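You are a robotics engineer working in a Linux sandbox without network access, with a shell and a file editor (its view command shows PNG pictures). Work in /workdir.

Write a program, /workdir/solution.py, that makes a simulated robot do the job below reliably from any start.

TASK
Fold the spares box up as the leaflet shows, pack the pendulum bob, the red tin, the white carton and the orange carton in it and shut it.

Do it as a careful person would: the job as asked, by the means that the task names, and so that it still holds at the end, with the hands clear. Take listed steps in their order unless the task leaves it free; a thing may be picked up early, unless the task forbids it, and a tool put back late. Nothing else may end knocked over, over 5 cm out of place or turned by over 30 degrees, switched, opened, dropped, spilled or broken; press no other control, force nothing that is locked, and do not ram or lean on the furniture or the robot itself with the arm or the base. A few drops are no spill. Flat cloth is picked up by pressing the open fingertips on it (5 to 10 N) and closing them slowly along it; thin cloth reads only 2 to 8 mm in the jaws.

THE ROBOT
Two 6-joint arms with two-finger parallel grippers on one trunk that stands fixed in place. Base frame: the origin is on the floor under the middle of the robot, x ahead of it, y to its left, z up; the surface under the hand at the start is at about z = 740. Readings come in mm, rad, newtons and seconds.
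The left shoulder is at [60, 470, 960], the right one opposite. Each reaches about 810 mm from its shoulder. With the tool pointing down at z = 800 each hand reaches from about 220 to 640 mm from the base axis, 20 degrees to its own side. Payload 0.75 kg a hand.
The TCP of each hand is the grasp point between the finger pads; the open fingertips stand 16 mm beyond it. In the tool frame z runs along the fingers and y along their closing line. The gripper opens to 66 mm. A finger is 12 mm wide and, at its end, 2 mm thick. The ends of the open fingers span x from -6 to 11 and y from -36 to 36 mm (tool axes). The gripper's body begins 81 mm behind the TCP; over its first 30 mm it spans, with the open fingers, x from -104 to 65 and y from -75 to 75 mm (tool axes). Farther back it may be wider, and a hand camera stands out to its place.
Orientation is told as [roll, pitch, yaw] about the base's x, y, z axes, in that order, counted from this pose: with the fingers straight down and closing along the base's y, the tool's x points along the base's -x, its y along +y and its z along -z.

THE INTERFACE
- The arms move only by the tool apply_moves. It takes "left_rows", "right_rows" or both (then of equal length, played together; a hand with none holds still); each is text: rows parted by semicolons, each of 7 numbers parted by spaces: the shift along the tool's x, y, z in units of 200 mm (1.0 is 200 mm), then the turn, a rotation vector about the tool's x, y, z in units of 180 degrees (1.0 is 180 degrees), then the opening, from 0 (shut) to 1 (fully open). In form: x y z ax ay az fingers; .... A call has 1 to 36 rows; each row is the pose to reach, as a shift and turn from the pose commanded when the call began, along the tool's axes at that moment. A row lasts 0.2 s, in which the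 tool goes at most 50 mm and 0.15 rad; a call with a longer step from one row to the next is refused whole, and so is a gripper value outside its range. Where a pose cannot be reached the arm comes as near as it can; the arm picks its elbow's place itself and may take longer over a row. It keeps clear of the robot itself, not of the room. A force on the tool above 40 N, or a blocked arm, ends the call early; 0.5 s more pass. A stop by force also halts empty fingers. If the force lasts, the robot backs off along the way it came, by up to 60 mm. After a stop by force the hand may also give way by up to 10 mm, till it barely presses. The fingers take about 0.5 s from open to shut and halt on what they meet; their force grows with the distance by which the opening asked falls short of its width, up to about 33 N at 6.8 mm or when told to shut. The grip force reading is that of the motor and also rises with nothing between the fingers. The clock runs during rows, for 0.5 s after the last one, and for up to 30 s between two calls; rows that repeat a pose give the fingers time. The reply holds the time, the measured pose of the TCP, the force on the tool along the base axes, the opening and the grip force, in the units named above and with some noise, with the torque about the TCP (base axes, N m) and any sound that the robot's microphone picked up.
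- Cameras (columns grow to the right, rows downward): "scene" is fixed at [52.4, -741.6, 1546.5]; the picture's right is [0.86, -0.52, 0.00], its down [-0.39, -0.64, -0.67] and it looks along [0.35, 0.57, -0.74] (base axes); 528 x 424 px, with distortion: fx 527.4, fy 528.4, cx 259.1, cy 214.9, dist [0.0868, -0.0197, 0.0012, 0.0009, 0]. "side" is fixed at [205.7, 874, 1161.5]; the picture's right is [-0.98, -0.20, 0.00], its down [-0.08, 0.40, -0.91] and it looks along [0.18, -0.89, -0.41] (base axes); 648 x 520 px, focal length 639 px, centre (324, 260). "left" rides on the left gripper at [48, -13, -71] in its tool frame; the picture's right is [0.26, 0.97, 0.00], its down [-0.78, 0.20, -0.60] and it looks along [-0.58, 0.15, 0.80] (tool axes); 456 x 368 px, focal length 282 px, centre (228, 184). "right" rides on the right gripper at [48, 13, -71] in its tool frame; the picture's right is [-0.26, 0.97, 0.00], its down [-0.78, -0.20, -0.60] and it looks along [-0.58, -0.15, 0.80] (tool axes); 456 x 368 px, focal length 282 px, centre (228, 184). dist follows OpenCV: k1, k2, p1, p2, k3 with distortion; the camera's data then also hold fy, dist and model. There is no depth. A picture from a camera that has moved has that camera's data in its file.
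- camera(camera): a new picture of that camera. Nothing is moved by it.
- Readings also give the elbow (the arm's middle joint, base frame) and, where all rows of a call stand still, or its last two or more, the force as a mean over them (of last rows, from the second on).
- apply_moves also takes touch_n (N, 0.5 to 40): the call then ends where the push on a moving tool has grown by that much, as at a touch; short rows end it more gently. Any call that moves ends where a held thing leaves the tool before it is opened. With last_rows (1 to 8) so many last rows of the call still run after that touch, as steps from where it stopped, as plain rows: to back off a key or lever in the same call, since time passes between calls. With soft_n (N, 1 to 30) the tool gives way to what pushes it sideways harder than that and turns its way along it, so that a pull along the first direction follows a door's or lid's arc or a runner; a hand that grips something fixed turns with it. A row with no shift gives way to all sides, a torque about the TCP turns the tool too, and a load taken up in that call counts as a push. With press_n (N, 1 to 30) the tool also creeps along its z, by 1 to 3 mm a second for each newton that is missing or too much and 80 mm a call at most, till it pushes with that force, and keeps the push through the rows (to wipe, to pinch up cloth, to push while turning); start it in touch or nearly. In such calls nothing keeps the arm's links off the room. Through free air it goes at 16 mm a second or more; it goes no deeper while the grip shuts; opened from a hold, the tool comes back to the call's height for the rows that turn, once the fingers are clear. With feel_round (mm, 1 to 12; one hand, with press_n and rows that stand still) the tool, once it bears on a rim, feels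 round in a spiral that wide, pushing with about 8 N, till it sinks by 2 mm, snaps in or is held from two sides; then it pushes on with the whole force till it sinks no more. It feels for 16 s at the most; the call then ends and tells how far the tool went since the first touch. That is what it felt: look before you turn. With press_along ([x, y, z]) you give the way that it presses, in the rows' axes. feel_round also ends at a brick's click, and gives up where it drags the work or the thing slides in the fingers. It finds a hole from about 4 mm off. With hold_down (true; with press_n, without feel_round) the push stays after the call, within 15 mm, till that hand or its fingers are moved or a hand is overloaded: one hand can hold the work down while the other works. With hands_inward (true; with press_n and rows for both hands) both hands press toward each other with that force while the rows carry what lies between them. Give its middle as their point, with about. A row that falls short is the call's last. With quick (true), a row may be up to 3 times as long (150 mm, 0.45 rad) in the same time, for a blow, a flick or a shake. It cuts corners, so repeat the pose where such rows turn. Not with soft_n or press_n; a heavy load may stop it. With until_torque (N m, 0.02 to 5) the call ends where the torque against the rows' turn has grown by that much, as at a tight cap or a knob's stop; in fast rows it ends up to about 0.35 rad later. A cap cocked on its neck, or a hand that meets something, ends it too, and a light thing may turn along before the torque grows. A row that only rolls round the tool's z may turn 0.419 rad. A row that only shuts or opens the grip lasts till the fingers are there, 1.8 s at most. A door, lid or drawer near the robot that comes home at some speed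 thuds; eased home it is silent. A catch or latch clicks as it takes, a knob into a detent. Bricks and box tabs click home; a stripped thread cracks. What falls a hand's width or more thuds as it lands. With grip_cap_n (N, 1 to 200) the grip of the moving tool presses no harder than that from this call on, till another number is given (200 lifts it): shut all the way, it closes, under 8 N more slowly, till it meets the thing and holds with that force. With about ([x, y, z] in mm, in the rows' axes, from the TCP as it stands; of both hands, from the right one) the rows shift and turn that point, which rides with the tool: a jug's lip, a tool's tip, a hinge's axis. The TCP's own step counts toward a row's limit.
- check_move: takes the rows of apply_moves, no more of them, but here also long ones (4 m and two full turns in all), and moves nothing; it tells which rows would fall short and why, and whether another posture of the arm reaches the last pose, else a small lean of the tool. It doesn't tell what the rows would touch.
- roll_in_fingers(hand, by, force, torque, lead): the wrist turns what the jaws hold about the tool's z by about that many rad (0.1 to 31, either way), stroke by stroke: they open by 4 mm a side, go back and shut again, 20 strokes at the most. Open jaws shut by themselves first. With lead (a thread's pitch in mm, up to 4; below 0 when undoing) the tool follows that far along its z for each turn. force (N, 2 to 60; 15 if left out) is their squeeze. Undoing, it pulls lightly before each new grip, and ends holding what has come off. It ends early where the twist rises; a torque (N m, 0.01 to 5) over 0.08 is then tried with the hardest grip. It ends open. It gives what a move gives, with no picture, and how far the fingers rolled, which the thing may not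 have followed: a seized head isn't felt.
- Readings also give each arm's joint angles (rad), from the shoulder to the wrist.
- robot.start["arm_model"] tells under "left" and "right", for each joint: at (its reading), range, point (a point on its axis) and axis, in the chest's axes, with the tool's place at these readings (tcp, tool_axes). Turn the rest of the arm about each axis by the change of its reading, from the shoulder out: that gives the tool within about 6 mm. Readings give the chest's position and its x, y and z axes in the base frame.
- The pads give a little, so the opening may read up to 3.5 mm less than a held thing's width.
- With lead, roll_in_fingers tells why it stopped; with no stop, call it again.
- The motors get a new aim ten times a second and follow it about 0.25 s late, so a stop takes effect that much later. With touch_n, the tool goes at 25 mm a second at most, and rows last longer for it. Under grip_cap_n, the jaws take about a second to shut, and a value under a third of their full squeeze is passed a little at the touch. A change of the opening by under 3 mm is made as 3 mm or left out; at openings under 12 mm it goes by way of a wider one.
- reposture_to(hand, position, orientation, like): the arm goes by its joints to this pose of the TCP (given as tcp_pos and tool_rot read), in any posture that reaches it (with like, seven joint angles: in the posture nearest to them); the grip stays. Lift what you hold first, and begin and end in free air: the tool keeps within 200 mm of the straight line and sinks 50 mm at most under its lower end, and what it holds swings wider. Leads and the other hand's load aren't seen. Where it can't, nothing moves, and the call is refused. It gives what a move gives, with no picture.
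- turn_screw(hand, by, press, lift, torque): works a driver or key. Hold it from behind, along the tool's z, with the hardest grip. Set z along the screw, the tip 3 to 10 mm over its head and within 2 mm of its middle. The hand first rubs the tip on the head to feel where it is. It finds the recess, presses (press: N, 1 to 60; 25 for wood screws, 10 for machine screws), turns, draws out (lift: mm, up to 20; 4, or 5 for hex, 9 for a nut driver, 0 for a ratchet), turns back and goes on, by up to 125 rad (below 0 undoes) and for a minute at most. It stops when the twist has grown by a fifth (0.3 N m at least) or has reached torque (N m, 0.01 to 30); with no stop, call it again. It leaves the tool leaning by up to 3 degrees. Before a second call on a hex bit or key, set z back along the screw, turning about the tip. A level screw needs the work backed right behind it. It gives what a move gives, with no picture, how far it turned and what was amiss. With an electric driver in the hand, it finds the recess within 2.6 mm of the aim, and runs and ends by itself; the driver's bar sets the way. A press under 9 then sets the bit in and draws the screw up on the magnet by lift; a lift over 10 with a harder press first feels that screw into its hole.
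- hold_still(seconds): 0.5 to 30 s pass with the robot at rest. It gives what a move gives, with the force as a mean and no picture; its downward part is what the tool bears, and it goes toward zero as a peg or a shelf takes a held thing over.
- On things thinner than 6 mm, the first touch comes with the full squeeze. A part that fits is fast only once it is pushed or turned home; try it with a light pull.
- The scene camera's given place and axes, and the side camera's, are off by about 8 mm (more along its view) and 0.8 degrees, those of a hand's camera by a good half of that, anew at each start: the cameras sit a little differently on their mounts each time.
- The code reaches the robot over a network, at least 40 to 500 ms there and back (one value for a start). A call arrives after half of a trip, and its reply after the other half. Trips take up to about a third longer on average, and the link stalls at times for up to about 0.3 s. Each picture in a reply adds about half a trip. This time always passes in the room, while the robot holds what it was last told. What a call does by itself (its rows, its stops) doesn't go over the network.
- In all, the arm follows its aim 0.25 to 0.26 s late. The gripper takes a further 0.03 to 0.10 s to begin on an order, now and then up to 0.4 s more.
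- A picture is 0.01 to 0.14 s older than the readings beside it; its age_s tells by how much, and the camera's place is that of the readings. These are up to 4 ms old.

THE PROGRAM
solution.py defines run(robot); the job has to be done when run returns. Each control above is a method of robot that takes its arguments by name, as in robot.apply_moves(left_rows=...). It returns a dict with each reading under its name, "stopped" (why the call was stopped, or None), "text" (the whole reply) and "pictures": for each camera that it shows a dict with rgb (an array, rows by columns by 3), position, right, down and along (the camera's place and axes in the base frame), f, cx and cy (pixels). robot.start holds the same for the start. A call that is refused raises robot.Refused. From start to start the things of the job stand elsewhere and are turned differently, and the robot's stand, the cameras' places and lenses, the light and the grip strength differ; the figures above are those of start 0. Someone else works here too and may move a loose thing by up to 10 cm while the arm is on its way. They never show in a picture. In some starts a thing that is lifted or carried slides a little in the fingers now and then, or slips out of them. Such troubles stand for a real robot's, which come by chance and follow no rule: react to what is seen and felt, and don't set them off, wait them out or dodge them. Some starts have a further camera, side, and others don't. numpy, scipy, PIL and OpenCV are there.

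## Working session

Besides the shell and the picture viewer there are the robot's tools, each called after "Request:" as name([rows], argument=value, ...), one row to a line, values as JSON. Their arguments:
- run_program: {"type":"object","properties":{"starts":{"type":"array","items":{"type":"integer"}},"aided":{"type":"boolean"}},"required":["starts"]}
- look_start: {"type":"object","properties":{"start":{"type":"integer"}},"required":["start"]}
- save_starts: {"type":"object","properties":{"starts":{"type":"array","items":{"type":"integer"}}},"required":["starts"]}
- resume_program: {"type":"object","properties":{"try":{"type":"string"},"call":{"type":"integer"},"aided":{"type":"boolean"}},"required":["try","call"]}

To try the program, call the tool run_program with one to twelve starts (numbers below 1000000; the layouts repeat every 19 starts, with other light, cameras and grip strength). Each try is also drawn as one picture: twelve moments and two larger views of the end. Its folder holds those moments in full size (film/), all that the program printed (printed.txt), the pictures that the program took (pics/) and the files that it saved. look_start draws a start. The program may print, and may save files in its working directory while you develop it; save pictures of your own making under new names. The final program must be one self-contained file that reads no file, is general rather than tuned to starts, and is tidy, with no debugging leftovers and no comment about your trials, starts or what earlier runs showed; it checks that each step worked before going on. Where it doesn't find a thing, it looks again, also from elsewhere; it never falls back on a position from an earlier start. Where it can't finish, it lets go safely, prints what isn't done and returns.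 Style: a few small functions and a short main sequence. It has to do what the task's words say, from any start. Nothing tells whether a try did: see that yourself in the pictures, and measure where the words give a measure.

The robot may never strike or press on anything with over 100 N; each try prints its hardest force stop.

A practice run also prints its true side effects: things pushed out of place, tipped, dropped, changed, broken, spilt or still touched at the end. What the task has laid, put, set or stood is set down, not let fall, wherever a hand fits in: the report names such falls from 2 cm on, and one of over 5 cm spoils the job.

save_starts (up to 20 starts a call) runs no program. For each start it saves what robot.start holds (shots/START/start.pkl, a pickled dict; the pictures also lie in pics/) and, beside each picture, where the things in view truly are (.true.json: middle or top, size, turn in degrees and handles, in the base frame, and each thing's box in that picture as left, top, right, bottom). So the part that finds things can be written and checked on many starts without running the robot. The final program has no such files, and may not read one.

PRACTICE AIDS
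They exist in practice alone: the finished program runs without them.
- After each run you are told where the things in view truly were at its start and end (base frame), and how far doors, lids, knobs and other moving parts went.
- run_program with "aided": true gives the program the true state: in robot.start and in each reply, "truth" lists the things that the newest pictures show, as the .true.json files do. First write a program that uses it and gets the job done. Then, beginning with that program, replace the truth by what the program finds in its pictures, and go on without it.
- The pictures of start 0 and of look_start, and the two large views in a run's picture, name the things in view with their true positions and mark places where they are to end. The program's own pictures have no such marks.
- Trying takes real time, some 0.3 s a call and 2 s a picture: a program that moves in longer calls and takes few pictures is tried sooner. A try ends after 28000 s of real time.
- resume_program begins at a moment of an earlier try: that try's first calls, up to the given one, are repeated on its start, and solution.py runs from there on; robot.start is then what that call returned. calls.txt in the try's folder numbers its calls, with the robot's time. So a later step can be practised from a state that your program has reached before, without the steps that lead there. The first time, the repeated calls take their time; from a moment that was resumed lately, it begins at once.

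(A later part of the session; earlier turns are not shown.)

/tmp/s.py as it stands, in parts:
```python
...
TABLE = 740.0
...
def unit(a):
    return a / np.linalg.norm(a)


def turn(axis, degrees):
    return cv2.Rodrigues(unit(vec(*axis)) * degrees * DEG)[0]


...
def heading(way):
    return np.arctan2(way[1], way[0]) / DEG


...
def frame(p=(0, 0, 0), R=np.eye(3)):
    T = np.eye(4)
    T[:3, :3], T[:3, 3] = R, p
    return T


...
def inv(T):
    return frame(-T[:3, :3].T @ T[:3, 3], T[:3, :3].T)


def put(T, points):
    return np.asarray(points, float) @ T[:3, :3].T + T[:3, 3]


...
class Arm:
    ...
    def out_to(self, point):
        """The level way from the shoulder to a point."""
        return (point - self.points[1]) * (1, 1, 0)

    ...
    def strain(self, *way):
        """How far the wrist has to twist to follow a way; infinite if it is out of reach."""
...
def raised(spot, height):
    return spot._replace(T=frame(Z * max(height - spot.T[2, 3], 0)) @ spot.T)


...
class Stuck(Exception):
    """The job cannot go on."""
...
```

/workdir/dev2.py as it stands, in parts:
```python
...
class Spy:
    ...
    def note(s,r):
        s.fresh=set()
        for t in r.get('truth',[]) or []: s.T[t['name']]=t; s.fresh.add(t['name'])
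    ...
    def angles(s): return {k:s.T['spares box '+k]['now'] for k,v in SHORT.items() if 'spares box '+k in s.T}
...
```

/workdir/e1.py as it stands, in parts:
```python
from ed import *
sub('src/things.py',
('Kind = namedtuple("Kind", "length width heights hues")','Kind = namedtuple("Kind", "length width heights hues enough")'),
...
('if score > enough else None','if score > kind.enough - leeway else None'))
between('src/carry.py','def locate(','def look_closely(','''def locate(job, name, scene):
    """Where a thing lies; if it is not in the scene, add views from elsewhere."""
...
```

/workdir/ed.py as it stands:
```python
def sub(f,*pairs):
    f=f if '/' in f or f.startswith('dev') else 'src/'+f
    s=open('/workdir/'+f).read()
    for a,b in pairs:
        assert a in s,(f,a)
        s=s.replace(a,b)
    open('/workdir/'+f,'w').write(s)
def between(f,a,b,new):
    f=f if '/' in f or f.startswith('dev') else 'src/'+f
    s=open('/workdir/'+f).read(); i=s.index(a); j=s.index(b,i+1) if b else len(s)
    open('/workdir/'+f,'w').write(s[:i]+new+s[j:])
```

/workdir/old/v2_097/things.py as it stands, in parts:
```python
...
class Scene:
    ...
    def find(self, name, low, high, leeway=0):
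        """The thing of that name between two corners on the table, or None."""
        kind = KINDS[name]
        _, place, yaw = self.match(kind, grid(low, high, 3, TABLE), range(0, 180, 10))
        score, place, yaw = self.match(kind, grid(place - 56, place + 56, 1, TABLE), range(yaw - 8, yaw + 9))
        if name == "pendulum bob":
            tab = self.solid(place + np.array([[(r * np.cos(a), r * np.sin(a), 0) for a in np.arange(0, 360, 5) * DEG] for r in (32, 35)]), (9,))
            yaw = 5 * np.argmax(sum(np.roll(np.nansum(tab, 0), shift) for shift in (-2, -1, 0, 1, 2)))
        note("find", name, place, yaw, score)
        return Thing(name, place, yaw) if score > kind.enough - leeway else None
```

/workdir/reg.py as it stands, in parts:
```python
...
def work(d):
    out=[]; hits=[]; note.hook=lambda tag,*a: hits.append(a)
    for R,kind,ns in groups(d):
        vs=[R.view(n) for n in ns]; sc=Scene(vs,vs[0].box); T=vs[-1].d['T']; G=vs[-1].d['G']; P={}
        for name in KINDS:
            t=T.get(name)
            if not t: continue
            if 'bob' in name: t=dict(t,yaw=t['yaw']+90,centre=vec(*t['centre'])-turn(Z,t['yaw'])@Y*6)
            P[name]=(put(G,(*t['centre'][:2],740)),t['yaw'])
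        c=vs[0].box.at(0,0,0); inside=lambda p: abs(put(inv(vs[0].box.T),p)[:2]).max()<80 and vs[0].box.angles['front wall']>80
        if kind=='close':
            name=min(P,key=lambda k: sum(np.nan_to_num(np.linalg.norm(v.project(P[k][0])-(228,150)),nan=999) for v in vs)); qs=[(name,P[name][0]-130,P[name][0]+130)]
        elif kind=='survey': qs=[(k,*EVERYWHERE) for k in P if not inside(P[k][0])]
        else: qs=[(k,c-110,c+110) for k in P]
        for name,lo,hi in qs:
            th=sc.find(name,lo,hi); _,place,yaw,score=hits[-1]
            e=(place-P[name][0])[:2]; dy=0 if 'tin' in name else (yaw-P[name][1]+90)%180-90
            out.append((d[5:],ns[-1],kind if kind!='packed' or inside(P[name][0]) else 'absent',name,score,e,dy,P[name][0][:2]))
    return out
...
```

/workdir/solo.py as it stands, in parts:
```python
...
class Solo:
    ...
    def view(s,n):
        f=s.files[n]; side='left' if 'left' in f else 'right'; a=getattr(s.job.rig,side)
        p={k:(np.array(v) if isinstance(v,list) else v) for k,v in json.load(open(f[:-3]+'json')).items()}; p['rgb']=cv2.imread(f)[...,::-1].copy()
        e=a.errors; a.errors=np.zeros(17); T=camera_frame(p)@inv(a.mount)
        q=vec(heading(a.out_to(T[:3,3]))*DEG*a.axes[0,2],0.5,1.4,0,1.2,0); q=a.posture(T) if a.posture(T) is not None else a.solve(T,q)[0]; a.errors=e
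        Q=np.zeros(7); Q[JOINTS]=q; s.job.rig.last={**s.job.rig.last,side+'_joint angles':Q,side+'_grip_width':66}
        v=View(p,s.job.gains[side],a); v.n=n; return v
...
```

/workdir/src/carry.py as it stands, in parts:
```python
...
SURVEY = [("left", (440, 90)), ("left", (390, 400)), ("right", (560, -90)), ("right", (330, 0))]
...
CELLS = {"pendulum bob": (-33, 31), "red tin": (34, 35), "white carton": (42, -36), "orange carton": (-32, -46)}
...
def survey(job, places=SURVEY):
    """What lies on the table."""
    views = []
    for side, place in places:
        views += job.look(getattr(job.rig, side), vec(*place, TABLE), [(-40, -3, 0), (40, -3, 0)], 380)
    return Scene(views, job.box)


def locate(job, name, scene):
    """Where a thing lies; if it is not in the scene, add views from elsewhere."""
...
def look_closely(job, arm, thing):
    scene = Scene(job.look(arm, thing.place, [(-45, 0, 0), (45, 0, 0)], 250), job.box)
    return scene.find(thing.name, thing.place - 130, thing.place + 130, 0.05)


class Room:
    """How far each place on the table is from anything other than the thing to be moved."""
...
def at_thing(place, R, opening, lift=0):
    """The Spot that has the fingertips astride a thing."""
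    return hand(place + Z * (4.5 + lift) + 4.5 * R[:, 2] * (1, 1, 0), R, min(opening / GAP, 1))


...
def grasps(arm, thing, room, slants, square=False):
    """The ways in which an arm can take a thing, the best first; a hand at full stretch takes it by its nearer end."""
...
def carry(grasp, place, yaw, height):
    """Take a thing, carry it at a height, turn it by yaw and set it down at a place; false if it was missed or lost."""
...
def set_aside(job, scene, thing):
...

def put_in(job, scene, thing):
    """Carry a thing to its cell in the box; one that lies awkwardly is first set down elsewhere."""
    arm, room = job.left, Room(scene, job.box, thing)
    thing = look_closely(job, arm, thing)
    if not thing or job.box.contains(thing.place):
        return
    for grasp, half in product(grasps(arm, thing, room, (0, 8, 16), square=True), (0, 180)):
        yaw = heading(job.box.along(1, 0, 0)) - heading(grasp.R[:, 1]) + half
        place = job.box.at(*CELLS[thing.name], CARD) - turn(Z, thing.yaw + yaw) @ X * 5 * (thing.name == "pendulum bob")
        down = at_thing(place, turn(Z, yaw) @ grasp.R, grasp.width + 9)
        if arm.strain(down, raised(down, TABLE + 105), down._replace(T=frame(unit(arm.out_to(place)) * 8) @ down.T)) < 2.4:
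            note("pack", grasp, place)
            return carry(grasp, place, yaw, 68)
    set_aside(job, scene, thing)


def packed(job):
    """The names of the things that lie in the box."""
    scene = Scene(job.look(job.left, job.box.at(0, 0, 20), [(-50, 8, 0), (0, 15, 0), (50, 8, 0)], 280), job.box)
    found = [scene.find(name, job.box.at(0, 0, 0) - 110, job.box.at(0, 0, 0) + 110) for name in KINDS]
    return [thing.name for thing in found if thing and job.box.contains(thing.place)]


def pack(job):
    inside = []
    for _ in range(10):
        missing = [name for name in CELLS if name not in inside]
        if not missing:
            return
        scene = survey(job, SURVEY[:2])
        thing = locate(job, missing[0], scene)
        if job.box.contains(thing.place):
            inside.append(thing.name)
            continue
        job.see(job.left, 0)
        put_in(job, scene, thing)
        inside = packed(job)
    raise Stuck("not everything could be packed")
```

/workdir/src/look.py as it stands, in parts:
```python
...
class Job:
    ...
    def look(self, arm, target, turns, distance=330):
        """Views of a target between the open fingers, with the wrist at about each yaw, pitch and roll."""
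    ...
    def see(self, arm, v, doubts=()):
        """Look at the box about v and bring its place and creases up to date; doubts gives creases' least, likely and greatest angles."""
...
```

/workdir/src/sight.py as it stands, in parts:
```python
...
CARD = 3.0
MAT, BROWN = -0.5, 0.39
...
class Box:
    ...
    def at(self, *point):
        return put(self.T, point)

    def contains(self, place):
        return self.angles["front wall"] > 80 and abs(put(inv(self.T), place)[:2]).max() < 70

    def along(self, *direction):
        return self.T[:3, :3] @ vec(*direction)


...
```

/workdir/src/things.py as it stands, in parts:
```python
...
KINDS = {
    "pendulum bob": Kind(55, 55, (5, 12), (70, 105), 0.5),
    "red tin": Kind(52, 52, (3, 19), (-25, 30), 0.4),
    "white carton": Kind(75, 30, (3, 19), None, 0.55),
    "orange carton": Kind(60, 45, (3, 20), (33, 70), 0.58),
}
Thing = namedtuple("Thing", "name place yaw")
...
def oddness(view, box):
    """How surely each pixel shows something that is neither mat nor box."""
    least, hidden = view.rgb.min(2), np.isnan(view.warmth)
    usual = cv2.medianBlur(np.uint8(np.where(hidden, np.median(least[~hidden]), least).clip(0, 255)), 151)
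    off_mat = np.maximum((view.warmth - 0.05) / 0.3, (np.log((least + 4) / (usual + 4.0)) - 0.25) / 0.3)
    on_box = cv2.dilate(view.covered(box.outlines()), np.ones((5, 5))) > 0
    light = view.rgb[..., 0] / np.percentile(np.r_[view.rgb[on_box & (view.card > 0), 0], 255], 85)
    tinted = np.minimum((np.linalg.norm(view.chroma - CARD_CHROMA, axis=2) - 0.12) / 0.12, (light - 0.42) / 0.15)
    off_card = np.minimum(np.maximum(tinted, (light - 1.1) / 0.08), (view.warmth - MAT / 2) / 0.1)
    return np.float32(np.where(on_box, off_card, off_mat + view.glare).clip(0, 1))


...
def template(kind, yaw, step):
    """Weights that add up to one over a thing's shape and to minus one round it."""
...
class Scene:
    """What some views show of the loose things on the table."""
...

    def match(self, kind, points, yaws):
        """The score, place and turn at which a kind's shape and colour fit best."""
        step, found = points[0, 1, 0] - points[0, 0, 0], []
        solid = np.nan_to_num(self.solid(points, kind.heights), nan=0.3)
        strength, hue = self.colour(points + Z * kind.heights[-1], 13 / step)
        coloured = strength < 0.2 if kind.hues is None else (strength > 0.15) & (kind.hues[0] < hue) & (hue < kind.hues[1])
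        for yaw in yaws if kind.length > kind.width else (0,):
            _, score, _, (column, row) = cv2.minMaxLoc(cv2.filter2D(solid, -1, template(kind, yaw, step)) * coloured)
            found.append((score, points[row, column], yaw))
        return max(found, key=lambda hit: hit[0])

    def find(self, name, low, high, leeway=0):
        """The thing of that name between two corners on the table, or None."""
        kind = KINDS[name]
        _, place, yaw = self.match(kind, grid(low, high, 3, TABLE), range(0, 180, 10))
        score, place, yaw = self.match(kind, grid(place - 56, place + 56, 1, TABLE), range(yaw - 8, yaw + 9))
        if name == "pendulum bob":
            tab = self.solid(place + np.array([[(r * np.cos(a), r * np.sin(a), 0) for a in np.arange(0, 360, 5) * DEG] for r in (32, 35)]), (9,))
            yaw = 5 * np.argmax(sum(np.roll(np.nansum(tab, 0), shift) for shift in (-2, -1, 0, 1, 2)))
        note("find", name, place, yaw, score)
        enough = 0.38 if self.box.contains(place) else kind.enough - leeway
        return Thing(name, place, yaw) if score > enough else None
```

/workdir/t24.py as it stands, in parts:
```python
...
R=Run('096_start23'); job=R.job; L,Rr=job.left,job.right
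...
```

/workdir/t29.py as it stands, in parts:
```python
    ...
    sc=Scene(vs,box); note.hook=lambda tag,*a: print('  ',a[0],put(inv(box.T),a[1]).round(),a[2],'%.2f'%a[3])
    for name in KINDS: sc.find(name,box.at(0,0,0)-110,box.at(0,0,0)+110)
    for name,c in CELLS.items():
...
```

View /workdir/v/a.png

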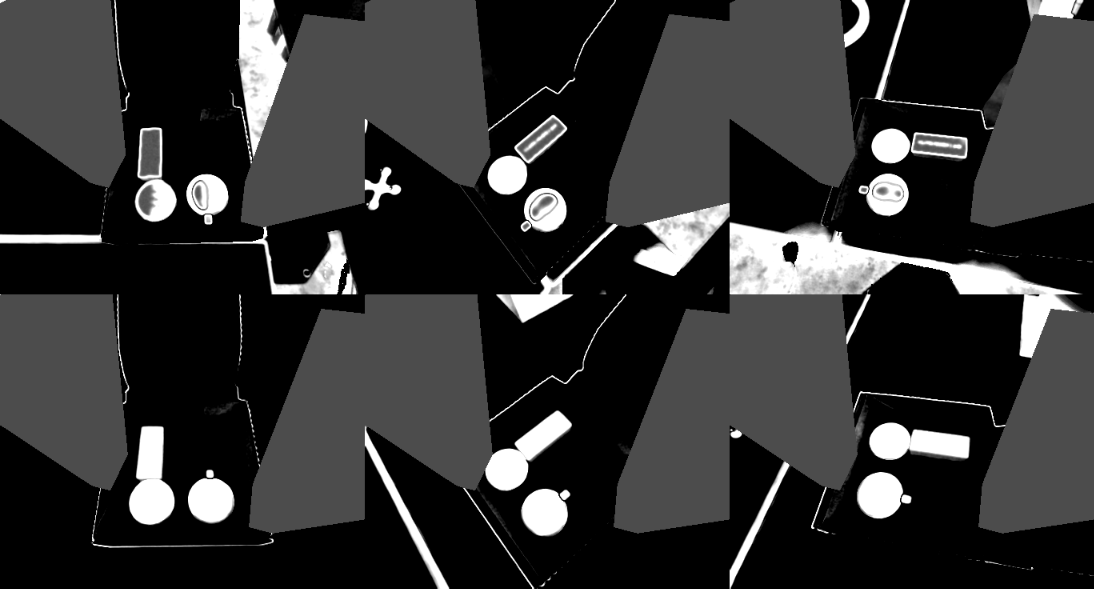

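```bash
cd /workdir; python3 - <<'EOF'
from ed import *
sub('src/things.py',
('''    off_card = np.minimum(np.maximum(tinted, (light - 1.1) / 0.08), (view.warmth - MAT / 2) / 0.1)
''','''    off_card = np.maximum(np.minimum(tinted, (view.warmth - 0.75 * MAT) / 0.1), (light - 1.1) / 0.08)
'''),
('def match(self, kind, points, yaws):','def match(self, kind, points, yaws, where):'),
('''        for yaw in yaws if kind.length''','''        allowed = coloured & (where(points) if where else ~self.box.contains(points))
        for yaw in yaws if kind.length'''),
('template(kind, yaw, step)) * coloured)','template(kind, yaw, step)) * allowed)'),
('''    def find(self, name, low, high, leeway=0):
        """The thing of that name between two corners on the table, or None."""''','''    def find(self, name, low, high, leeway=0, where=None):
        """The thing of that name between two corners, or None; it is sought outside the box, or at the points that pass the test where."""'''),
('range(0, 180, 10))','range(0, 180, 10), where)'),
('range(yaw - 8, yaw + 9))','range(yaw - 8, yaw + 9), where)'),
('''        enough = 0.38 if self.box.contains(place) else kind.enough - leeway
        return Thing(name, place, yaw) if score > enough else None''','''        return Thing(name, place, yaw) if score > kind.enough - leeway else None'''))
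sub('src/sight.py',('''    def contains(self, place):
        return self.angles["front wall"] > 80 and abs(put(inv(self.T), place)[:2]).max() < 70''','''    def contains(self, points):
        return (abs(put(inv(self.T), points)[..., :2]).max(-1) < 75) & (self.angles["front wall"] > 80)'''))
between('src/carry.py','def put_in(job',None,'''def put_in(job, scene, thing):
    """Carry a thing to its cell in the box, and tell whether it got there; one that lies awkwardly is only set down elsewhere."""
    arm, room = job.left, Room(scene, job.box, thing)
    thing = look_closely(job, arm, thing)
    if not thing:
        return False
    for grasp, half in product(grasps(arm, thing, room, (0, 8, 16), square=True), (0, 180)):
        yaw = heading(job.box.along(1, 0, 0)) - heading(grasp.R[:, 1]) + half
        place = job.box.at(*CELLS[thing.name], CARD) - turn(Z, thing.yaw + yaw) @ X * 5 * (thing.name == "pendulum bob")
        down = at_thing(place, turn(Z, yaw) @ grasp.R, grasp.width + 9)
        if arm.strain(down, raised(down, TABLE + 105), down._replace(T=frame(unit(arm.out_to(place)) * 8) @ down.T)) < 2.4:
            note("pack", grasp, place)
            return carry(grasp, place, yaw, 68)
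    set_aside(job, scene, thing)
    return False


def seen_in_box(job, name, filled):
    """Whether a thing shows in the box, clear of the cells that are already filled."""
    def where(points):
        apart = [np.linalg.norm(points - job.box.at(*cell, 0), axis=-1) > 32 for cell in filled]
        return np.all([job.box.contains(points), *apart], 0)
    middle = job.box.at(0, 0, 0)
    scene = Scene(job.look(job.left, middle + 20 * Z, [(-50, 8, 0), (0, 15, 0), (50, 8, 0)], 280), job.box)
    return scene.find(name, middle - 110, middle + 110, 0.15, where)


def pack_thing(job, name, filled):
    """A thing is packed once it shows in the box, or was set down there and is gone from its old place."""
    for _ in range(6):
        scene = survey(job, SURVEY[:2])
        thing = locate(job, name, scene)
        job.see(job.left, 0)
        carried = put_in(job, scene, thing)
        if seen_in_box(job, name, filled) or carried and not look_closely(job, job.left, thing):
            return
    raise Stuck(f"the {name} could not be packed")


def pack(job):
    for count, name in enumerate(CELLS):
        pack_thing(job, name, list(CELLS.values())[:count])
''')
sub('reg.py',("""            th=sc.find(name,lo,hi); _,place,yaw,score=hits[-1]""","""            box=vs[0].box; filled=[P[k][0] for k in P if k!=name and inside(P[k][0])]
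            where=(lambda p: np.all([box.contains(p),*[np.linalg.norm((p-f)[...,:2],axis=-1)>32 for f in filled]],0)) if kind=='packed' else None
            th=sc.find(name,lo,hi,0,where); _,place,yaw,score=hits[-1]"""))
sub('t29.py',("for name in KINDS: sc.find(name,box.at(0,0,0)-110,box.at(0,0,0)+110)","for k,name in enumerate(CELLS): sc.find(name,box.at(0,0,0)-110,box.at(0,0,0)+110,0,lambda p: np.all([box.contains(p),*[np.linalg.norm(p-box.at(*c,0),axis=-1)>32 for c in list(CELLS.values())[:k]]],0))"))
EOF
python3 t29.py | grep -v "cell\|^\[" ; ONLY=1 python3 reg.py '09[6789]' 10; ls runs/117_start203/pics/*.png | tail -60 | xargs -n1 basename | sed 's/.png//; s/_left/L/; s/_right/R/' | tr '\n' ' '
```

```text
   pendulum bob [-171. -161.    0.] 255 0.00
   red tin [56. 97.  0.] 0 0.00
   white carton [ 47. -75.   0.] 91 0.28
   orange carton [-120. -105.    0.] 69 0.42
   pendulum bob [-169. -163.    0.] 0 -0.00
   red tin [73. 90.  0.] 0 0.02
   white carton [ 44. -76.   0.] 91 0.22
   orange carton [ 69. 102.   0.] 8 0.02
survey pendulum bob 75 score [73. 78. 82. 86.] err [3. 5. 5.] yaw [2. 5. 6.]
survey red tin 102 score [74. 79. 86. 90.] err [3. 6. 7.] yaw [0. 0. 0.]
survey white carton 52 score [45. 62. 77. 86.] err [  3.   6. 564.] yaw [ 1.  2. 33.]
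survey orange carton 23 score [62. 62. 72. 79.] err [ 3. 10. 13.] yaw [ 1. 89. 90.]
close pendulum bob 23 score [78. 80. 83. 87.] err [3. 5. 6.] yaw [3. 4. 6.]
close red tin 27 score [83. 83. 85. 89.] err [4. 5. 6.] yaw [0. 0. 0.]
close white carton 21 score [63. 85. 88. 92.] err [2. 5. 7.] yaw [0. 1. 1.]
close orange carton 26 score [22. 31. 75. 82.] err [ 4. 29. 32.] yaw [1. 1. 2.]
packed pendulum bob 51 score [0. 0. 0. 0.] err [235. 246. 249.] yaw [82. 89. 90.]
packed red tin 24 score [ 0.  0.  1. 11.] err [ 63. 182. 246.] yaw [0. 0. 0.]
packed white carton 74 score [24. 26. 29. 42.] err [42. 46. 48.] yaw [1. 2. 3.]
packed orange carton 103 score [21. 23. 28. 47.] err [31. 34. 35.] yaw [1. 2. 4.]
absent pendulum bob 52 score [0. 0. 0. 0.]
absent red tin 79 score [0. 0. 0. 6.]
absent white carton 29 score [ 0.  1.  2. 44.]
264 bad
096_start19 574 packed orange carton 0.27 [  1. -31.] 0 [336.  -1.]
096_start19 602 packed white carton 0.33 [  2. -39.] -1 [408.   8.]
096_start19 602 packed orange carton 0.27 [  1. -31.] -1 [336.  -1.]
096_start19 630 packed pendulum bob -0.00 [-129. -194.] -90 [329.  70.]
096_start19 630 packed white carton 0.29 [  3. -43.] 0 [406.  10.]
096_start19 630 packed orange carton 0.24 [  1. -33.] -1 [334.  -1.]
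096_start19 658 packed pendulum bob 0.00 [-131. -190.] -90 [329.  70.]
096_start19 658 packed red tin 0.01 [-18.  58.] 0 [395.  83.]
096_start19 658 packed white carton 0.33 [  2. -39.] -2 [406.  10.]
096_start19 658 packed orange carton 0.29 [  2. -29.] -1 [334.  -1.]
609R 611R 615L 617L 625L 627L 635L 637L 644L 646L 657L 660L 668R 670R 673L 675L 685L 687L 692L 694L 701L 703L 710L 712L 739L 741L 749R 751R 756L 758L 765L 767L 774L 776L 795L 797L 803L 805L 812L 814L 821L 823L 843L 845L 850L 852L 859L 861L 881L 883L 892R 894R 898L 900L 907L 909L 916L 918L 937L 939L Traceback (most recent call last):
  File "<stdin>", line 63, in <module>
  File "/workdir/ed.py", line 3, in sub
    s=open('/workdir/'+f).read()
      ~~~~^^^^^^^^^^^^^^^
FileNotFoundError: [Errno 2] No such file or directory: '/workdir/src/reg.py'
```

```bash
cd /workdir && ls && wc -l src/* && cat reg.py && cat t29.py
```

```text
__pycache__
boxfit.py
build.py
c.sh
cal3.py
cal4.py
cal5.py
cal_fit.pkl
calan.py
calan2.py
colstat.py
counter
dev.py
dev2.py
e1.py
ed.py
errs.pkl
exp.py
fold.py
fran.py
go.sh
itemstat.py
kan.py
last.sh
layouts.py
logs.sh
mont.py
off.py
offv.py
old
pics
rect1.py
rectall.py
reg.pkl
reg.py
reg2.pkl
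reg2.py
runs
shots
solo.py
solution.py
src
start0
strip.py
t1.py
t10.py
t11.py
t12.py
t13.py
t14.py
t15.py
t16.py
t17.py
t18.py
t19.py
t2.py
t20.py
t21.py
t22.py
t23.py
t24.py
t25.py
t26.py
t27.py
t28.py
t29.py
t3.py
t4.py
t5.py
t6.py
t7.py
t8.py
t9.py
t_cal.py
t_search.py
t_things.py
tips.py
v
variants
viz.py
      0 src/__pycache__
    204 src/carry.py
    338 src/core.py
    465 src/fold.py
      1 src/head.txt
    175 src/lid.py
     77 src/look.py
     37 src/main.py
    289 src/sight.py
     84 src/things.py
   1670 totalwc: src/__pycache__: Is a directory
```

```bash
cd /workdir && cat src/carry.py
```

```text
from look import *

EVERYWHERE = (vec(190, -330, 0), vec(780, 620, 0))
SURVEY = [("left", (440, 90)), ("left", (390, 400)), ("right", (560, -90)), ("right", (330, 0))]
PARKING = (vec(305, 250, 0), vec(520, 600, 0))
MIDDLE = (vec(305, 20, 0), vec(520, 250, 0))
CELLS = {"pendulum bob": (-33, 31), "red tin": (34, 35), "white carton": (42, -36), "orange carton": (-32, -46)}
Grasp = namedtuple("Grasp", "arm thing R width cost")


def survey(job, places=SURVEY):
    """What lies on the table."""
    views = []
    for side, place in places:
        views += job.look(getattr(job.rig, side), vec(*place, TABLE), [(-40, -3, 0), (40, -3, 0)], 380)
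    return Scene(views, job.box)


def locate(job, name, scene):
    """Where a thing lies; if it is not in the scene, add views from elsewhere."""
    for place in product((330, 560), (150, -150, 420)):
        thing = scene.find(name, *EVERYWHERE)
        if thing:
            return thing
        arm = job.left if place[1] > 0 else job.right
        scene = Scene(scene.views + job.look(arm, vec(*place, TABLE), [(-60, 0, 0), (0, 0, 0), (60, 0, 0)]), job.box)
    thing = scene.find(name, *EVERYWHERE, 0.08)
    if not thing:
        raise Stuck(f"the {name} is not to be found")
    return thing


def look_closely(job, arm, thing):
    scene = Scene(job.look(arm, thing.place, [(-45, 0, 0), (45, 0, 0)], 250), job.box)
    return scene.find(thing.name, thing.place - 130, thing.place + 130, 0.05)


class Room:
    """How far each place on the table is from anything other than the thing to be moved."""

    def __init__(self, scene, box, thing):
        self.points = grid(*EVERYWHERE, 4, TABLE)
        solid = scene.solid(self.points, (12,))
        taken = np.uint8(solid > 0.4)
        kind, local = KINDS[thing.name], (self.points - thing.place) @ turn(Z, thing.yaw)
        taken[(abs(local[..., 0]) < kind.length / 2 + 14) & (abs(local[..., 1]) < kind.width / 2 + 9)] = 0
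        self.to_things = 4 * cv2.distanceTransform(1 - taken, cv2.DIST_L2, 5)
        taken[np.isnan(solid)] = 1
        for outline in box.outlines():
            cv2.fillPoly(taken, [np.int32((outline - EVERYWHERE[0])[:, :2] / 4)], 1)
        self.to_any = 4 * cv2.distanceTransform(1 - taken, cv2.DIST_L2, 5)

    def crowding(self, spot):
        """By how many mm the fingertips and the hand's low parts come too near to things."""
        body = put(spot.T, HULL[4:])
        tips = [tip_of(spot.T, spot.grip, finger) for finger in (1, -1)]
        points = np.vstack([tips, body[body[:, 2] < TABLE + 58]])
        free = np.nan_to_num(sample(self.to_things, (points[None, :, :2] - EVERYWHERE[0][:2]) / 4)[0], nan=99)
        return np.maximum(np.where(np.arange(len(points)) < 2, 12, 25) - free, 0).sum()

    def places(self, low, high):
        """Free places between two corners, the ones near the first corner first."""
        points, free = self.points[::5, ::5].reshape(-1, 3), self.to_any[::5, ::5].ravel()
        good = (free > 48) & np.all((points[:, :2] > low[:2]) & (points[:, :2] < high[:2]), 1)
        cost = np.linalg.norm((points - low)[:, :2] * (1, 0.5), axis=1) + 6 * np.maximum(66 - free, 0)
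        return points[good][np.argsort(cost[good])]


def at_thing(place, R, opening, lift=0):
    """The Spot that has the fingertips astride a thing."""
    return hand(place + Z * (4.5 + lift) + 4.5 * R[:, 2] * (1, 1, 0), R, min(opening / GAP, 1))


def holds_on(thing, square):
    """Where the fingers may close on a thing: the angle to its length, a skew, the width there, how far off its middle they may be, and a cost."""
    kind = KINDS[thing.name]
    if kind.length > kind.width:
        ways = [(90, skew, kind.width, 14, abs(skew)) for skew in ((0,) if square else (0, -14, 14, -28, 28))]
        return ways + ([] if square or kind.length > GAP - 5 else [(0, 0, kind.length, 9, 45)])
    if thing.name == "pendulum bob":
        return [(angle, 0, kind.width, 6, ((angle - 90) / 12) ** 2) for angle in range(30, 151, 15)]
    return [(angle, 0, kind.width, 6, 0) for angle in range(0, 180, 15)]


def grasps(arm, thing, room, slants, square=False):
    """The ways in which an arm can take a thing, the best first; a hand at full stretch takes it by its nearer end."""
    found, out = [], arm.out_to(thing.place)
    for (angle, skew, width, spare, cost), slant, flip, side in product(holds_on(thing, square), slants, (1, -1), (1, -1)):
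        onward = turn(Z, thing.yaw + angle) @ Y * side
        R = turn(Z, skew) @ aimed(flip * np.cross(Z, onward), lean(onward, slant))
        cost += slant + 2 * max(abs(heading(-R[:, 0] @ turn(Z, heading(out)))) / 20 - 3, 0)
        for short in (0, spare) if slant > 25 and onward @ out > 0 else (0,):
            part = thing._replace(place=thing.place - short * onward)
            found.append(Grasp(arm, part, R, width, cost + 2 * short + 3 * room.crowding(at_thing(part.place, R, width + 20))))
    for grasp in sorted(found, key=lambda grasp: grasp.cost):
        if arm.reaches(*[at_thing(grasp.thing.place + unit(out) * 8, grasp.R, GAP, lift) for lift in (0, 70)]):
            yield grasp


def holds(grasp):
    return abs(grasp.arm.width - grasp.width + 1) < 5.5 and grasp.arm.read("grasp_force") > 3


def carry(grasp, place, yaw, height):
    """Take a thing, carry it at a height, turn it by yaw and set it down at a place; false if it was missed or lost."""
    arm, start, wide = grasp.arm, grasp.thing.place, grasp.width + 20
    arm.travel(at_thing(start, grasp.R, wide, 70))
    arm.move(*[at_thing(start, grasp.R, wide)] * 2, *[at_thing(start, grasp.R, 0)] * 4, step=14)
    note("grasp", arm)
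    here, R = start, grasp.R
    if holds(grasp):
        arm.move(at_thing(start, R, 0, height), step=20, free=True)
    if holds(grasp):
        here, R = place, turn(Z, yaw) @ R
        arm.travel(at_thing(place, R, 0, height), over=0)
    done = holds(grasp)
    if done:
        arm.move(*[at_thing(place, R, 0, 0.5)] * 2, step=10)
        done = holds(grasp)
        note("set", arm)
    loose = Spot(arm.pose, min((grasp.width + 9) / GAP, 1))
    arm.move(loose, loose, loose, at_thing(here, R, loose.grip * GAP, 80), step=20, free=True)
    return done


def way_aside(arm, thing, room):
    """A grasp, a place and a turn that bring a thing to the left hand's side of the table, or nearer to it if the hand has to lean far."""
    choice = [grasp for slant in (0, 10, 20, 30, 38, 45) for grasp in islice(grasps(arm, thing, room, (slant,)), 3)]
    for allowed, grasp, swivel in product((0, 25), sorted(choice, key=lambda grasp: grasp.cost)[:12], (0, -25, 25)):
        upright = arm.side == "left" and grasp.R[2, 2] < -0.9
        for place in room.places(*(PARKING if upright else MIDDLE)):
            yaw = heading(arm.out_to(place) @ turn(Z, heading(arm.out_to(thing.place)))) + swivel
            down = at_thing(place, turn(Z, yaw) @ grasp.R, grasp.width + 9)
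            if room.crowding(down) <= allowed and arm.reaches(down, raised(down, TABLE + 100)):
                return grasp, place, yaw


def set_aside(job, scene, thing):
    room = Room(scene, job.box, thing)
    ways = [way for way in (way_aside(arm, thing, room) for arm in (job.left, job.right)) if way]
    if not ways:
        raise Stuck(f"the {thing.name} is out of reach")
    arm = min((way[0] for way in ways), key=lambda grasp: grasp.cost + 25 * (grasp.arm is job.right)).arm
    thing = look_closely(job, arm, thing)
    way = thing and way_aside(arm, thing, room)
    if way:
        note("aside", *way[:2])
        carry(*way, 58)


def clear_table(job):
    """Bring the things to be packed out of the way of the folding."""
    for _ in range(14):
        scene = survey(job)
        things = [locate(job, name, scene) for name in KINDS]
        astray = [thing for thing in things if thing.place[1] < PARKING[0][1] - 15 or thing.place[0] > PARKING[1][0] + 15]
        if not astray:
            return
        set_aside(job, scene, min(astray, key=lambda thing: np.linalg.norm(job.left.out_to(thing.place))))
    raise Stuck("the things could not be set aside")


def put_in(job, scene, thing):
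    """Carry a thing to its cell in the box, and tell whether it got there; one that lies awkwardly is only set down elsewhere."""
    arm, room = job.left, Room(scene, job.box, thing)
    thing = look_closely(job, arm, thing)
    if not thing:
        return False
    for grasp, half in product(grasps(arm, thing, room, (0, 8, 16), square=True), (0, 180)):
        yaw = heading(job.box.along(1, 0, 0)) - heading(grasp.R[:, 1]) + half
        place = job.box.at(*CELLS[thing.name], CARD) - turn(Z, thing.yaw + yaw) @ X * 5 * (thing.name == "pendulum bob")
        down = at_thing(place, turn(Z, yaw) @ grasp.R, grasp.width + 9)
        if arm.strain(down, raised(down, TABLE + 105), down._replace(T=frame(unit(arm.out_to(place)) * 8) @ down.T)) < 2.4:
            note("pack", grasp, place)
            return carry(grasp, place, yaw, 68)
    set_aside(job, scene, thing)
    return False


def seen_in_box(job, name, filled):
    """Whether a thing shows in the box, clear of the cells that are already filled."""
    def where(points):
        apart = [np.linalg.norm(points - job.box.at(*cell, 0), axis=-1) > 32 for cell in filled]
        return np.all([job.box.contains(points), *apart], 0)
    middle = job.box.at(0, 0, 0)
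    scene = Scene(job.look(job.left, middle + 20 * Z, [(-50, 8, 0), (0, 15, 0), (50, 8, 0)], 280), job.box)
    return scene.find(name, middle - 110, middle + 110, 0.15, where)


def pack_thing(job, name, filled):
    """A thing is packed once it shows in the box, or was set down there and is gone from its old place."""
    for _ in range(6):
        scene = survey(job, SURVEY[:2])
        thing = locate(job, name, scene)
        job.see(job.left, 0)
        carried = put_in(job, scene, thing)
        if seen_in_box(job, name, filled) or carried and not look_closely(job, job.left, thing):
            return
    raise Stuck(f"the {name} could not be packed")


def pack(job):
    for count, name in enumerate(CELLS):
        pack_thing(job, name, list(CELLS.values())[:count])
```

```bash
cd /workdir && cat reg.py; echo -------; cat t29.py; echo ------; cat src/things.py; cat ed.py
```

```text
# regression of the detection on saved views
from offv import *
import things, multiprocessing as mp
def groups(d):
    R=Run(d[5:]); L=open(d+'/log.txt').read(); done={k:int(n) for k,n in re.findall(r'== (\w+) done at call (\d+)',L)}
    end=max(R.ns)+1
    for phase,a,b in (('clear',done.get('find_blank'),done.get('clear_table',end)),('pack',done.get('fold_tabs'),done.get('pack',end))):
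        if a is None: continue
        ns=[n for n in R.ns if a<n<=b]; runs=[]
        for n in ns:
            if runs and n-runs[-1][-1]<=3: runs[-1].append(n)
            else: runs.append([n])
        for k,r in enumerate(runs):
            if phase=='clear' and os.environ.get('ONLY'): continue
            if phase=='clear':
                if len(r)>=6: yield R,'survey',r[:6]
                if len(r)==8: yield R,'close',r[-2:]
            else:
                if k: yield R,'packed',r[:3]; r=r[3:]
                if len(r)>=4: yield R,'survey',r[:4]
                if len(r)>=8 and len(r)<=10: yield R,'close',r[6:8]
def work(d):
    out=[]; hits=[]; note.hook=lambda tag,*a: hits.append(a)
    for R,kind,ns in groups(d):
        vs=[R.view(n) for n in ns]; sc=Scene(vs,vs[0].box); T=vs[-1].d['T']; G=vs[-1].d['G']; P={}
        for name in KINDS:
            t=T.get(name)
            if not t: continue
            if 'bob' in name: t=dict(t,yaw=t['yaw']+90,centre=vec(*t['centre'])-turn(Z,t['yaw'])@Y*6)
            P[name]=(put(G,(*t['centre'][:2],740)),t['yaw'])
        c=vs[0].box.at(0,0,0); inside=lambda p: abs(put(inv(vs[0].box.T),p)[:2]).max()<80 and vs[0].box.angles['front wall']>80
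        if kind=='close':
            name=min(P,key=lambda k: sum(np.nan_to_num(np.linalg.norm(v.project(P[k][0])-(228,150)),nan=999) for v in vs)); qs=[(name,P[name][0]-130,P[name][0]+130)]
        elif kind=='survey': qs=[(k,*EVERYWHERE) for k in P if not inside(P[k][0])]
        else: qs=[(k,c-110,c+110) for k in P]
        for name,lo,hi in qs:
            th=sc.find(name,lo,hi); _,place,yaw,score=hits[-1]
            e=(place-P[name][0])[:2]; dy=0 if 'tin' in name else (yaw-P[name][1]+90)%180-90
            out.append((d[5:],ns[-1],kind if kind!='packed' or inside(P[name][0]) else 'absent',name,score,e,dy,P[name][0][:2]))
    return out
if __name__=='__main__':
    cv2.setNumThreads(1)
    ds=sorted(glob.glob('runs/%s_start*'%(sys.argv[1] if len(sys.argv)>1 else '09[67]')))
    res=sum(mp.Pool().map(work,ds,1),[]); pickle.dump(res,open('reg.pkl','wb'))
    for kind in ('survey','close','packed','absent'):
        for name in KINDS:
            r=[x for x in res if x[2]==kind and x[3]==name]
            if not r: continue
            s=np.array([x[4] for x in r]); e=np.array([np.linalg.norm(x[5]) for x in r]); dy=np.abs([x[6] for x in r])
            print(kind,name,len(r),'score',(100*np.percentile(s,[0,10,50,100])).round(),*(() if kind=='absent' else ('err',np.percentile(e,[50,90,100]).round(),'yaw',np.percentile(dy,[50,90,100]).round())))
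    bad=[x for x in res if x[2]!='absent' and (np.linalg.norm(x[5])>10 or abs(x[6])>15 or x[4]<(0.3 if x[2]=='packed' else KINDS[x[3]].enough))]
    print(len(bad),'bad')
    for x in bad[:int(sys.argv[2]) if len(sys.argv)>2 else 25]: print(*x[:4],'%.2f'%x[4],x[5].round(),'%.0f'%x[6],x[7].round())
-------
from solo import *
import things
out=[]
for run,ns,ns2 in (('117_start198',(843,845,847),(827,829,831)),('117_start216',(776,778,780),(759,762,764))):
    S=Solo(run); first=list(S.files)[:22]; print(first)
    S.cal(first[3],first[18])
    ang={**dict.fromkeys(["left side","right side","left front ear","right front ear","front wall"],89.3),"wall top":82,"inner wall":97,"left back ear":80,"right back ear":78,"back wall":25,"lid":12,"left lid wing":88,"right lid wing":88,"lid flap":80}
    vs=[S.view(n) for n in ns]
    box=Box(level(fit_box(vs,search_box(vs,ang),loose={'back wall':8,'lid':8}).box.T),ang); print(box.T[:2,3],S.job.gains)
    sc=Scene(vs,box); note.hook=lambda tag,*a: print('  ',a[0],put(inv(box.T),a[1]).round(),a[2],'%.2f'%a[3])
    for name in KINDS: sc.find(name,box.at(0,0,0)-110,box.at(0,0,0)+110)
    for name,c in CELLS.items():
        pts=grid(box.at(*c,0)-30,box.at(*c,0)+30,1,TABLE); s,h=sc.colour(pts+Z*19,13); print('     cell',name,s[30,30].round(2),h[30,30].round(), np.nanmean(sc.solid(pts,KINDS[name].heights)[20:40,20:40]).round(2))
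    out.append(np.hstack([np.uint8(np.nan_to_num(o,nan=0.3)*255)[::-1,::-1] for o in sc.odd]))
    pickle.dump((S.job.left.errors,S.job.right.errors,box.T),open(f'v/{run}.pkl','wb'))
cv2.imwrite('v/a.png',cv2.resize(np.vstack(out),None,fx=0.8,fy=0.8))
------
from sight import *

Kind = namedtuple("Kind", "length width heights hues enough")
KINDS = {
    "pendulum bob": Kind(55, 55, (5, 12), (70, 105), 0.5),
    "red tin": Kind(52, 52, (3, 19), (-25, 30), 0.4),
    "white carton": Kind(75, 30, (3, 19), None, 0.55),
    "orange carton": Kind(60, 45, (3, 20), (33, 70), 0.58),
}
Thing = namedtuple("Thing", "name place yaw")
CARD_CHROMA, WHITE_CHROMA = vec(0.17, 0.22), vec(-0.02, -0.08)


def oddness(view, box):
    """How surely each pixel shows something that is neither mat nor box."""
    least, hidden = view.rgb.min(2), np.isnan(view.warmth)
    usual = cv2.medianBlur(np.uint8(np.where(hidden, np.median(least[~hidden]), least).clip(0, 255)), 151)
    off_mat = np.maximum((view.warmth - 0.05) / 0.3, (np.log((least + 4) / (usual + 4.0)) - 0.25) / 0.3)
    on_box = cv2.dilate(view.covered(box.outlines()), np.ones((5, 5))) > 0
    light = view.rgb[..., 0] / np.percentile(np.r_[view.rgb[on_box & (view.card > 0), 0], 255], 85)
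    tinted = np.minimum((np.linalg.norm(view.chroma - CARD_CHROMA, axis=2) - 0.12) / 0.12, (light - 0.42) / 0.15)
    off_card = np.maximum(np.minimum(tinted, (view.warmth - 0.75 * MAT) / 0.1), (light - 1.1) / 0.08)
    return np.float32(np.where(on_box, off_card, off_mat + view.glare).clip(0, 1))


def seen_mean(maps):
    """The mean of maps where they show anything."""
    count = np.isfinite(maps).sum(0)
    return np.float32(np.nansum(maps, 0) / np.where(count, count, np.nan))


def template(kind, yaw, step):
    """Weights that add up to one over a thing's shape and to minus one round it."""
    offsets = np.arange(-round(48 / step), round(48 / step) + 1) * step
    along, across, _ = np.moveaxis(np.stack(np.meshgrid(offsets, offsets, 0), -1)[:, :, 0] @ turn(Z, yaw), -1, 0)
    outside = np.hypot(along, across) - kind.width / 2
    if kind.length > kind.width:
        outside = np.maximum(abs(along) - kind.length / 2, abs(across) - kind.width / 2)
    inner, ring = (np.clip(0.5 - (outside - rim) / step, 0, 1) for rim in (0, 7))
    return np.float32(inner / inner.sum() - (ring - inner) / (ring - inner).sum())


class Scene:
    """What some views show of the loose things on the table."""

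    def __init__(self, views, box):
        self.views, self.box, self.odd = views, box, [oddness(view, box) for view in views]

    def solid(self, points, heights):
        """How surely something fills the room over points of the table, at all of these heights."""
        return seen_mean([np.min([view.rectified(odd, points + Z * height) for height in heights], 0) for view, odd in zip(self.views, self.odd)])

    def colour(self, points, blur):
        """The strength and hue of the things' colour round points; what glares counts least."""
        sums = 0
        for view, odd in zip(self.views, self.odd):
            tint = view.chroma - WHITE_CHROMA
            weight = odd ** 2 * (np.sum(tint ** 2, 2) + 0.02) * np.where(view.glare, 0.15, 1)
            sums += np.nan_to_num(view.rectified(np.float32(np.dstack([tint, odd * 0 + 1]) * weight[..., None]), points))
        red, yellow, weight = np.moveaxis(cv2.GaussianBlur(sums, (0, 0), blur), -1, 0)
        return np.hypot(red, yellow) / (weight + 1e-9), np.arctan2(yellow, red) / DEG

    def match(self, kind, points, yaws, where):
        """The score, place and turn at which a kind's shape and colour fit best."""
        step, found = points[0, 1, 0] - points[0, 0, 0], []
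        solid = np.nan_to_num(self.solid(points, kind.heights), nan=0.3)
        strength, hue = self.colour(points + Z * kind.heights[-1], 13 / step)
        coloured = strength < 0.2 if kind.hues is None else (strength > 0.15) & (kind.hues[0] < hue) & (hue < kind.hues[1])
        allowed = coloured & (where(points) if where else ~self.box.contains(points))
        for yaw in yaws if kind.length > kind.width else (0,):
            _, score, _, (column, row) = cv2.minMaxLoc(cv2.filter2D(solid, -1, template(kind, yaw, step)) * allowed)
            found.append((score, points[row, column], yaw))
        return max(found, key=lambda hit: hit[0])

    def find(self, name, low, high, leeway=0, where=None):
        """The thing of that name between two corners, or None; it is sought outside the box, or at the points that pass the test where."""
        kind = KINDS[name]
        _, place, yaw = self.match(kind, grid(low, high, 3, TABLE), range(0, 180, 10), where)
        score, place, yaw = self.match(kind, grid(place - 56, place + 56, 1, TABLE), range(yaw - 8, yaw + 9), where)
        if name == "pendulum bob":
            tab = self.solid(place + np.array([[(r * np.cos(a), r * np.sin(a), 0) for a in np.arange(0, 360, 5) * DEG] for r in (32, 35)]), (9,))
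            yaw = 5 * np.argmax(sum(np.roll(np.nansum(tab, 0), shift) for shift in (-2, -1, 0, 1, 2)))
        note("find", name, place, yaw, score)
        return Thing(name, place, yaw) if score > kind.enough - leeway else None
def sub(f,*pairs):
    f=f if '/' in f or f.startswith('dev') else 'src/'+f
    s=open('/workdir/'+f).read()
    for a,b in pairs:
        assert a in s,(f,a)
        s=s.replace(a,b)
    open('/workdir/'+f,'w').write(s)
def between(f,a,b,new):
    f=f if '/' in f or f.startswith('dev') else 'src/'+f
    s=open('/workdir/'+f).read(); i=s.index(a); j=s.index(b,i+1) if b else len(s)
    open('/workdir/'+f,'w').write(s[:i]+new+s[j:])
```

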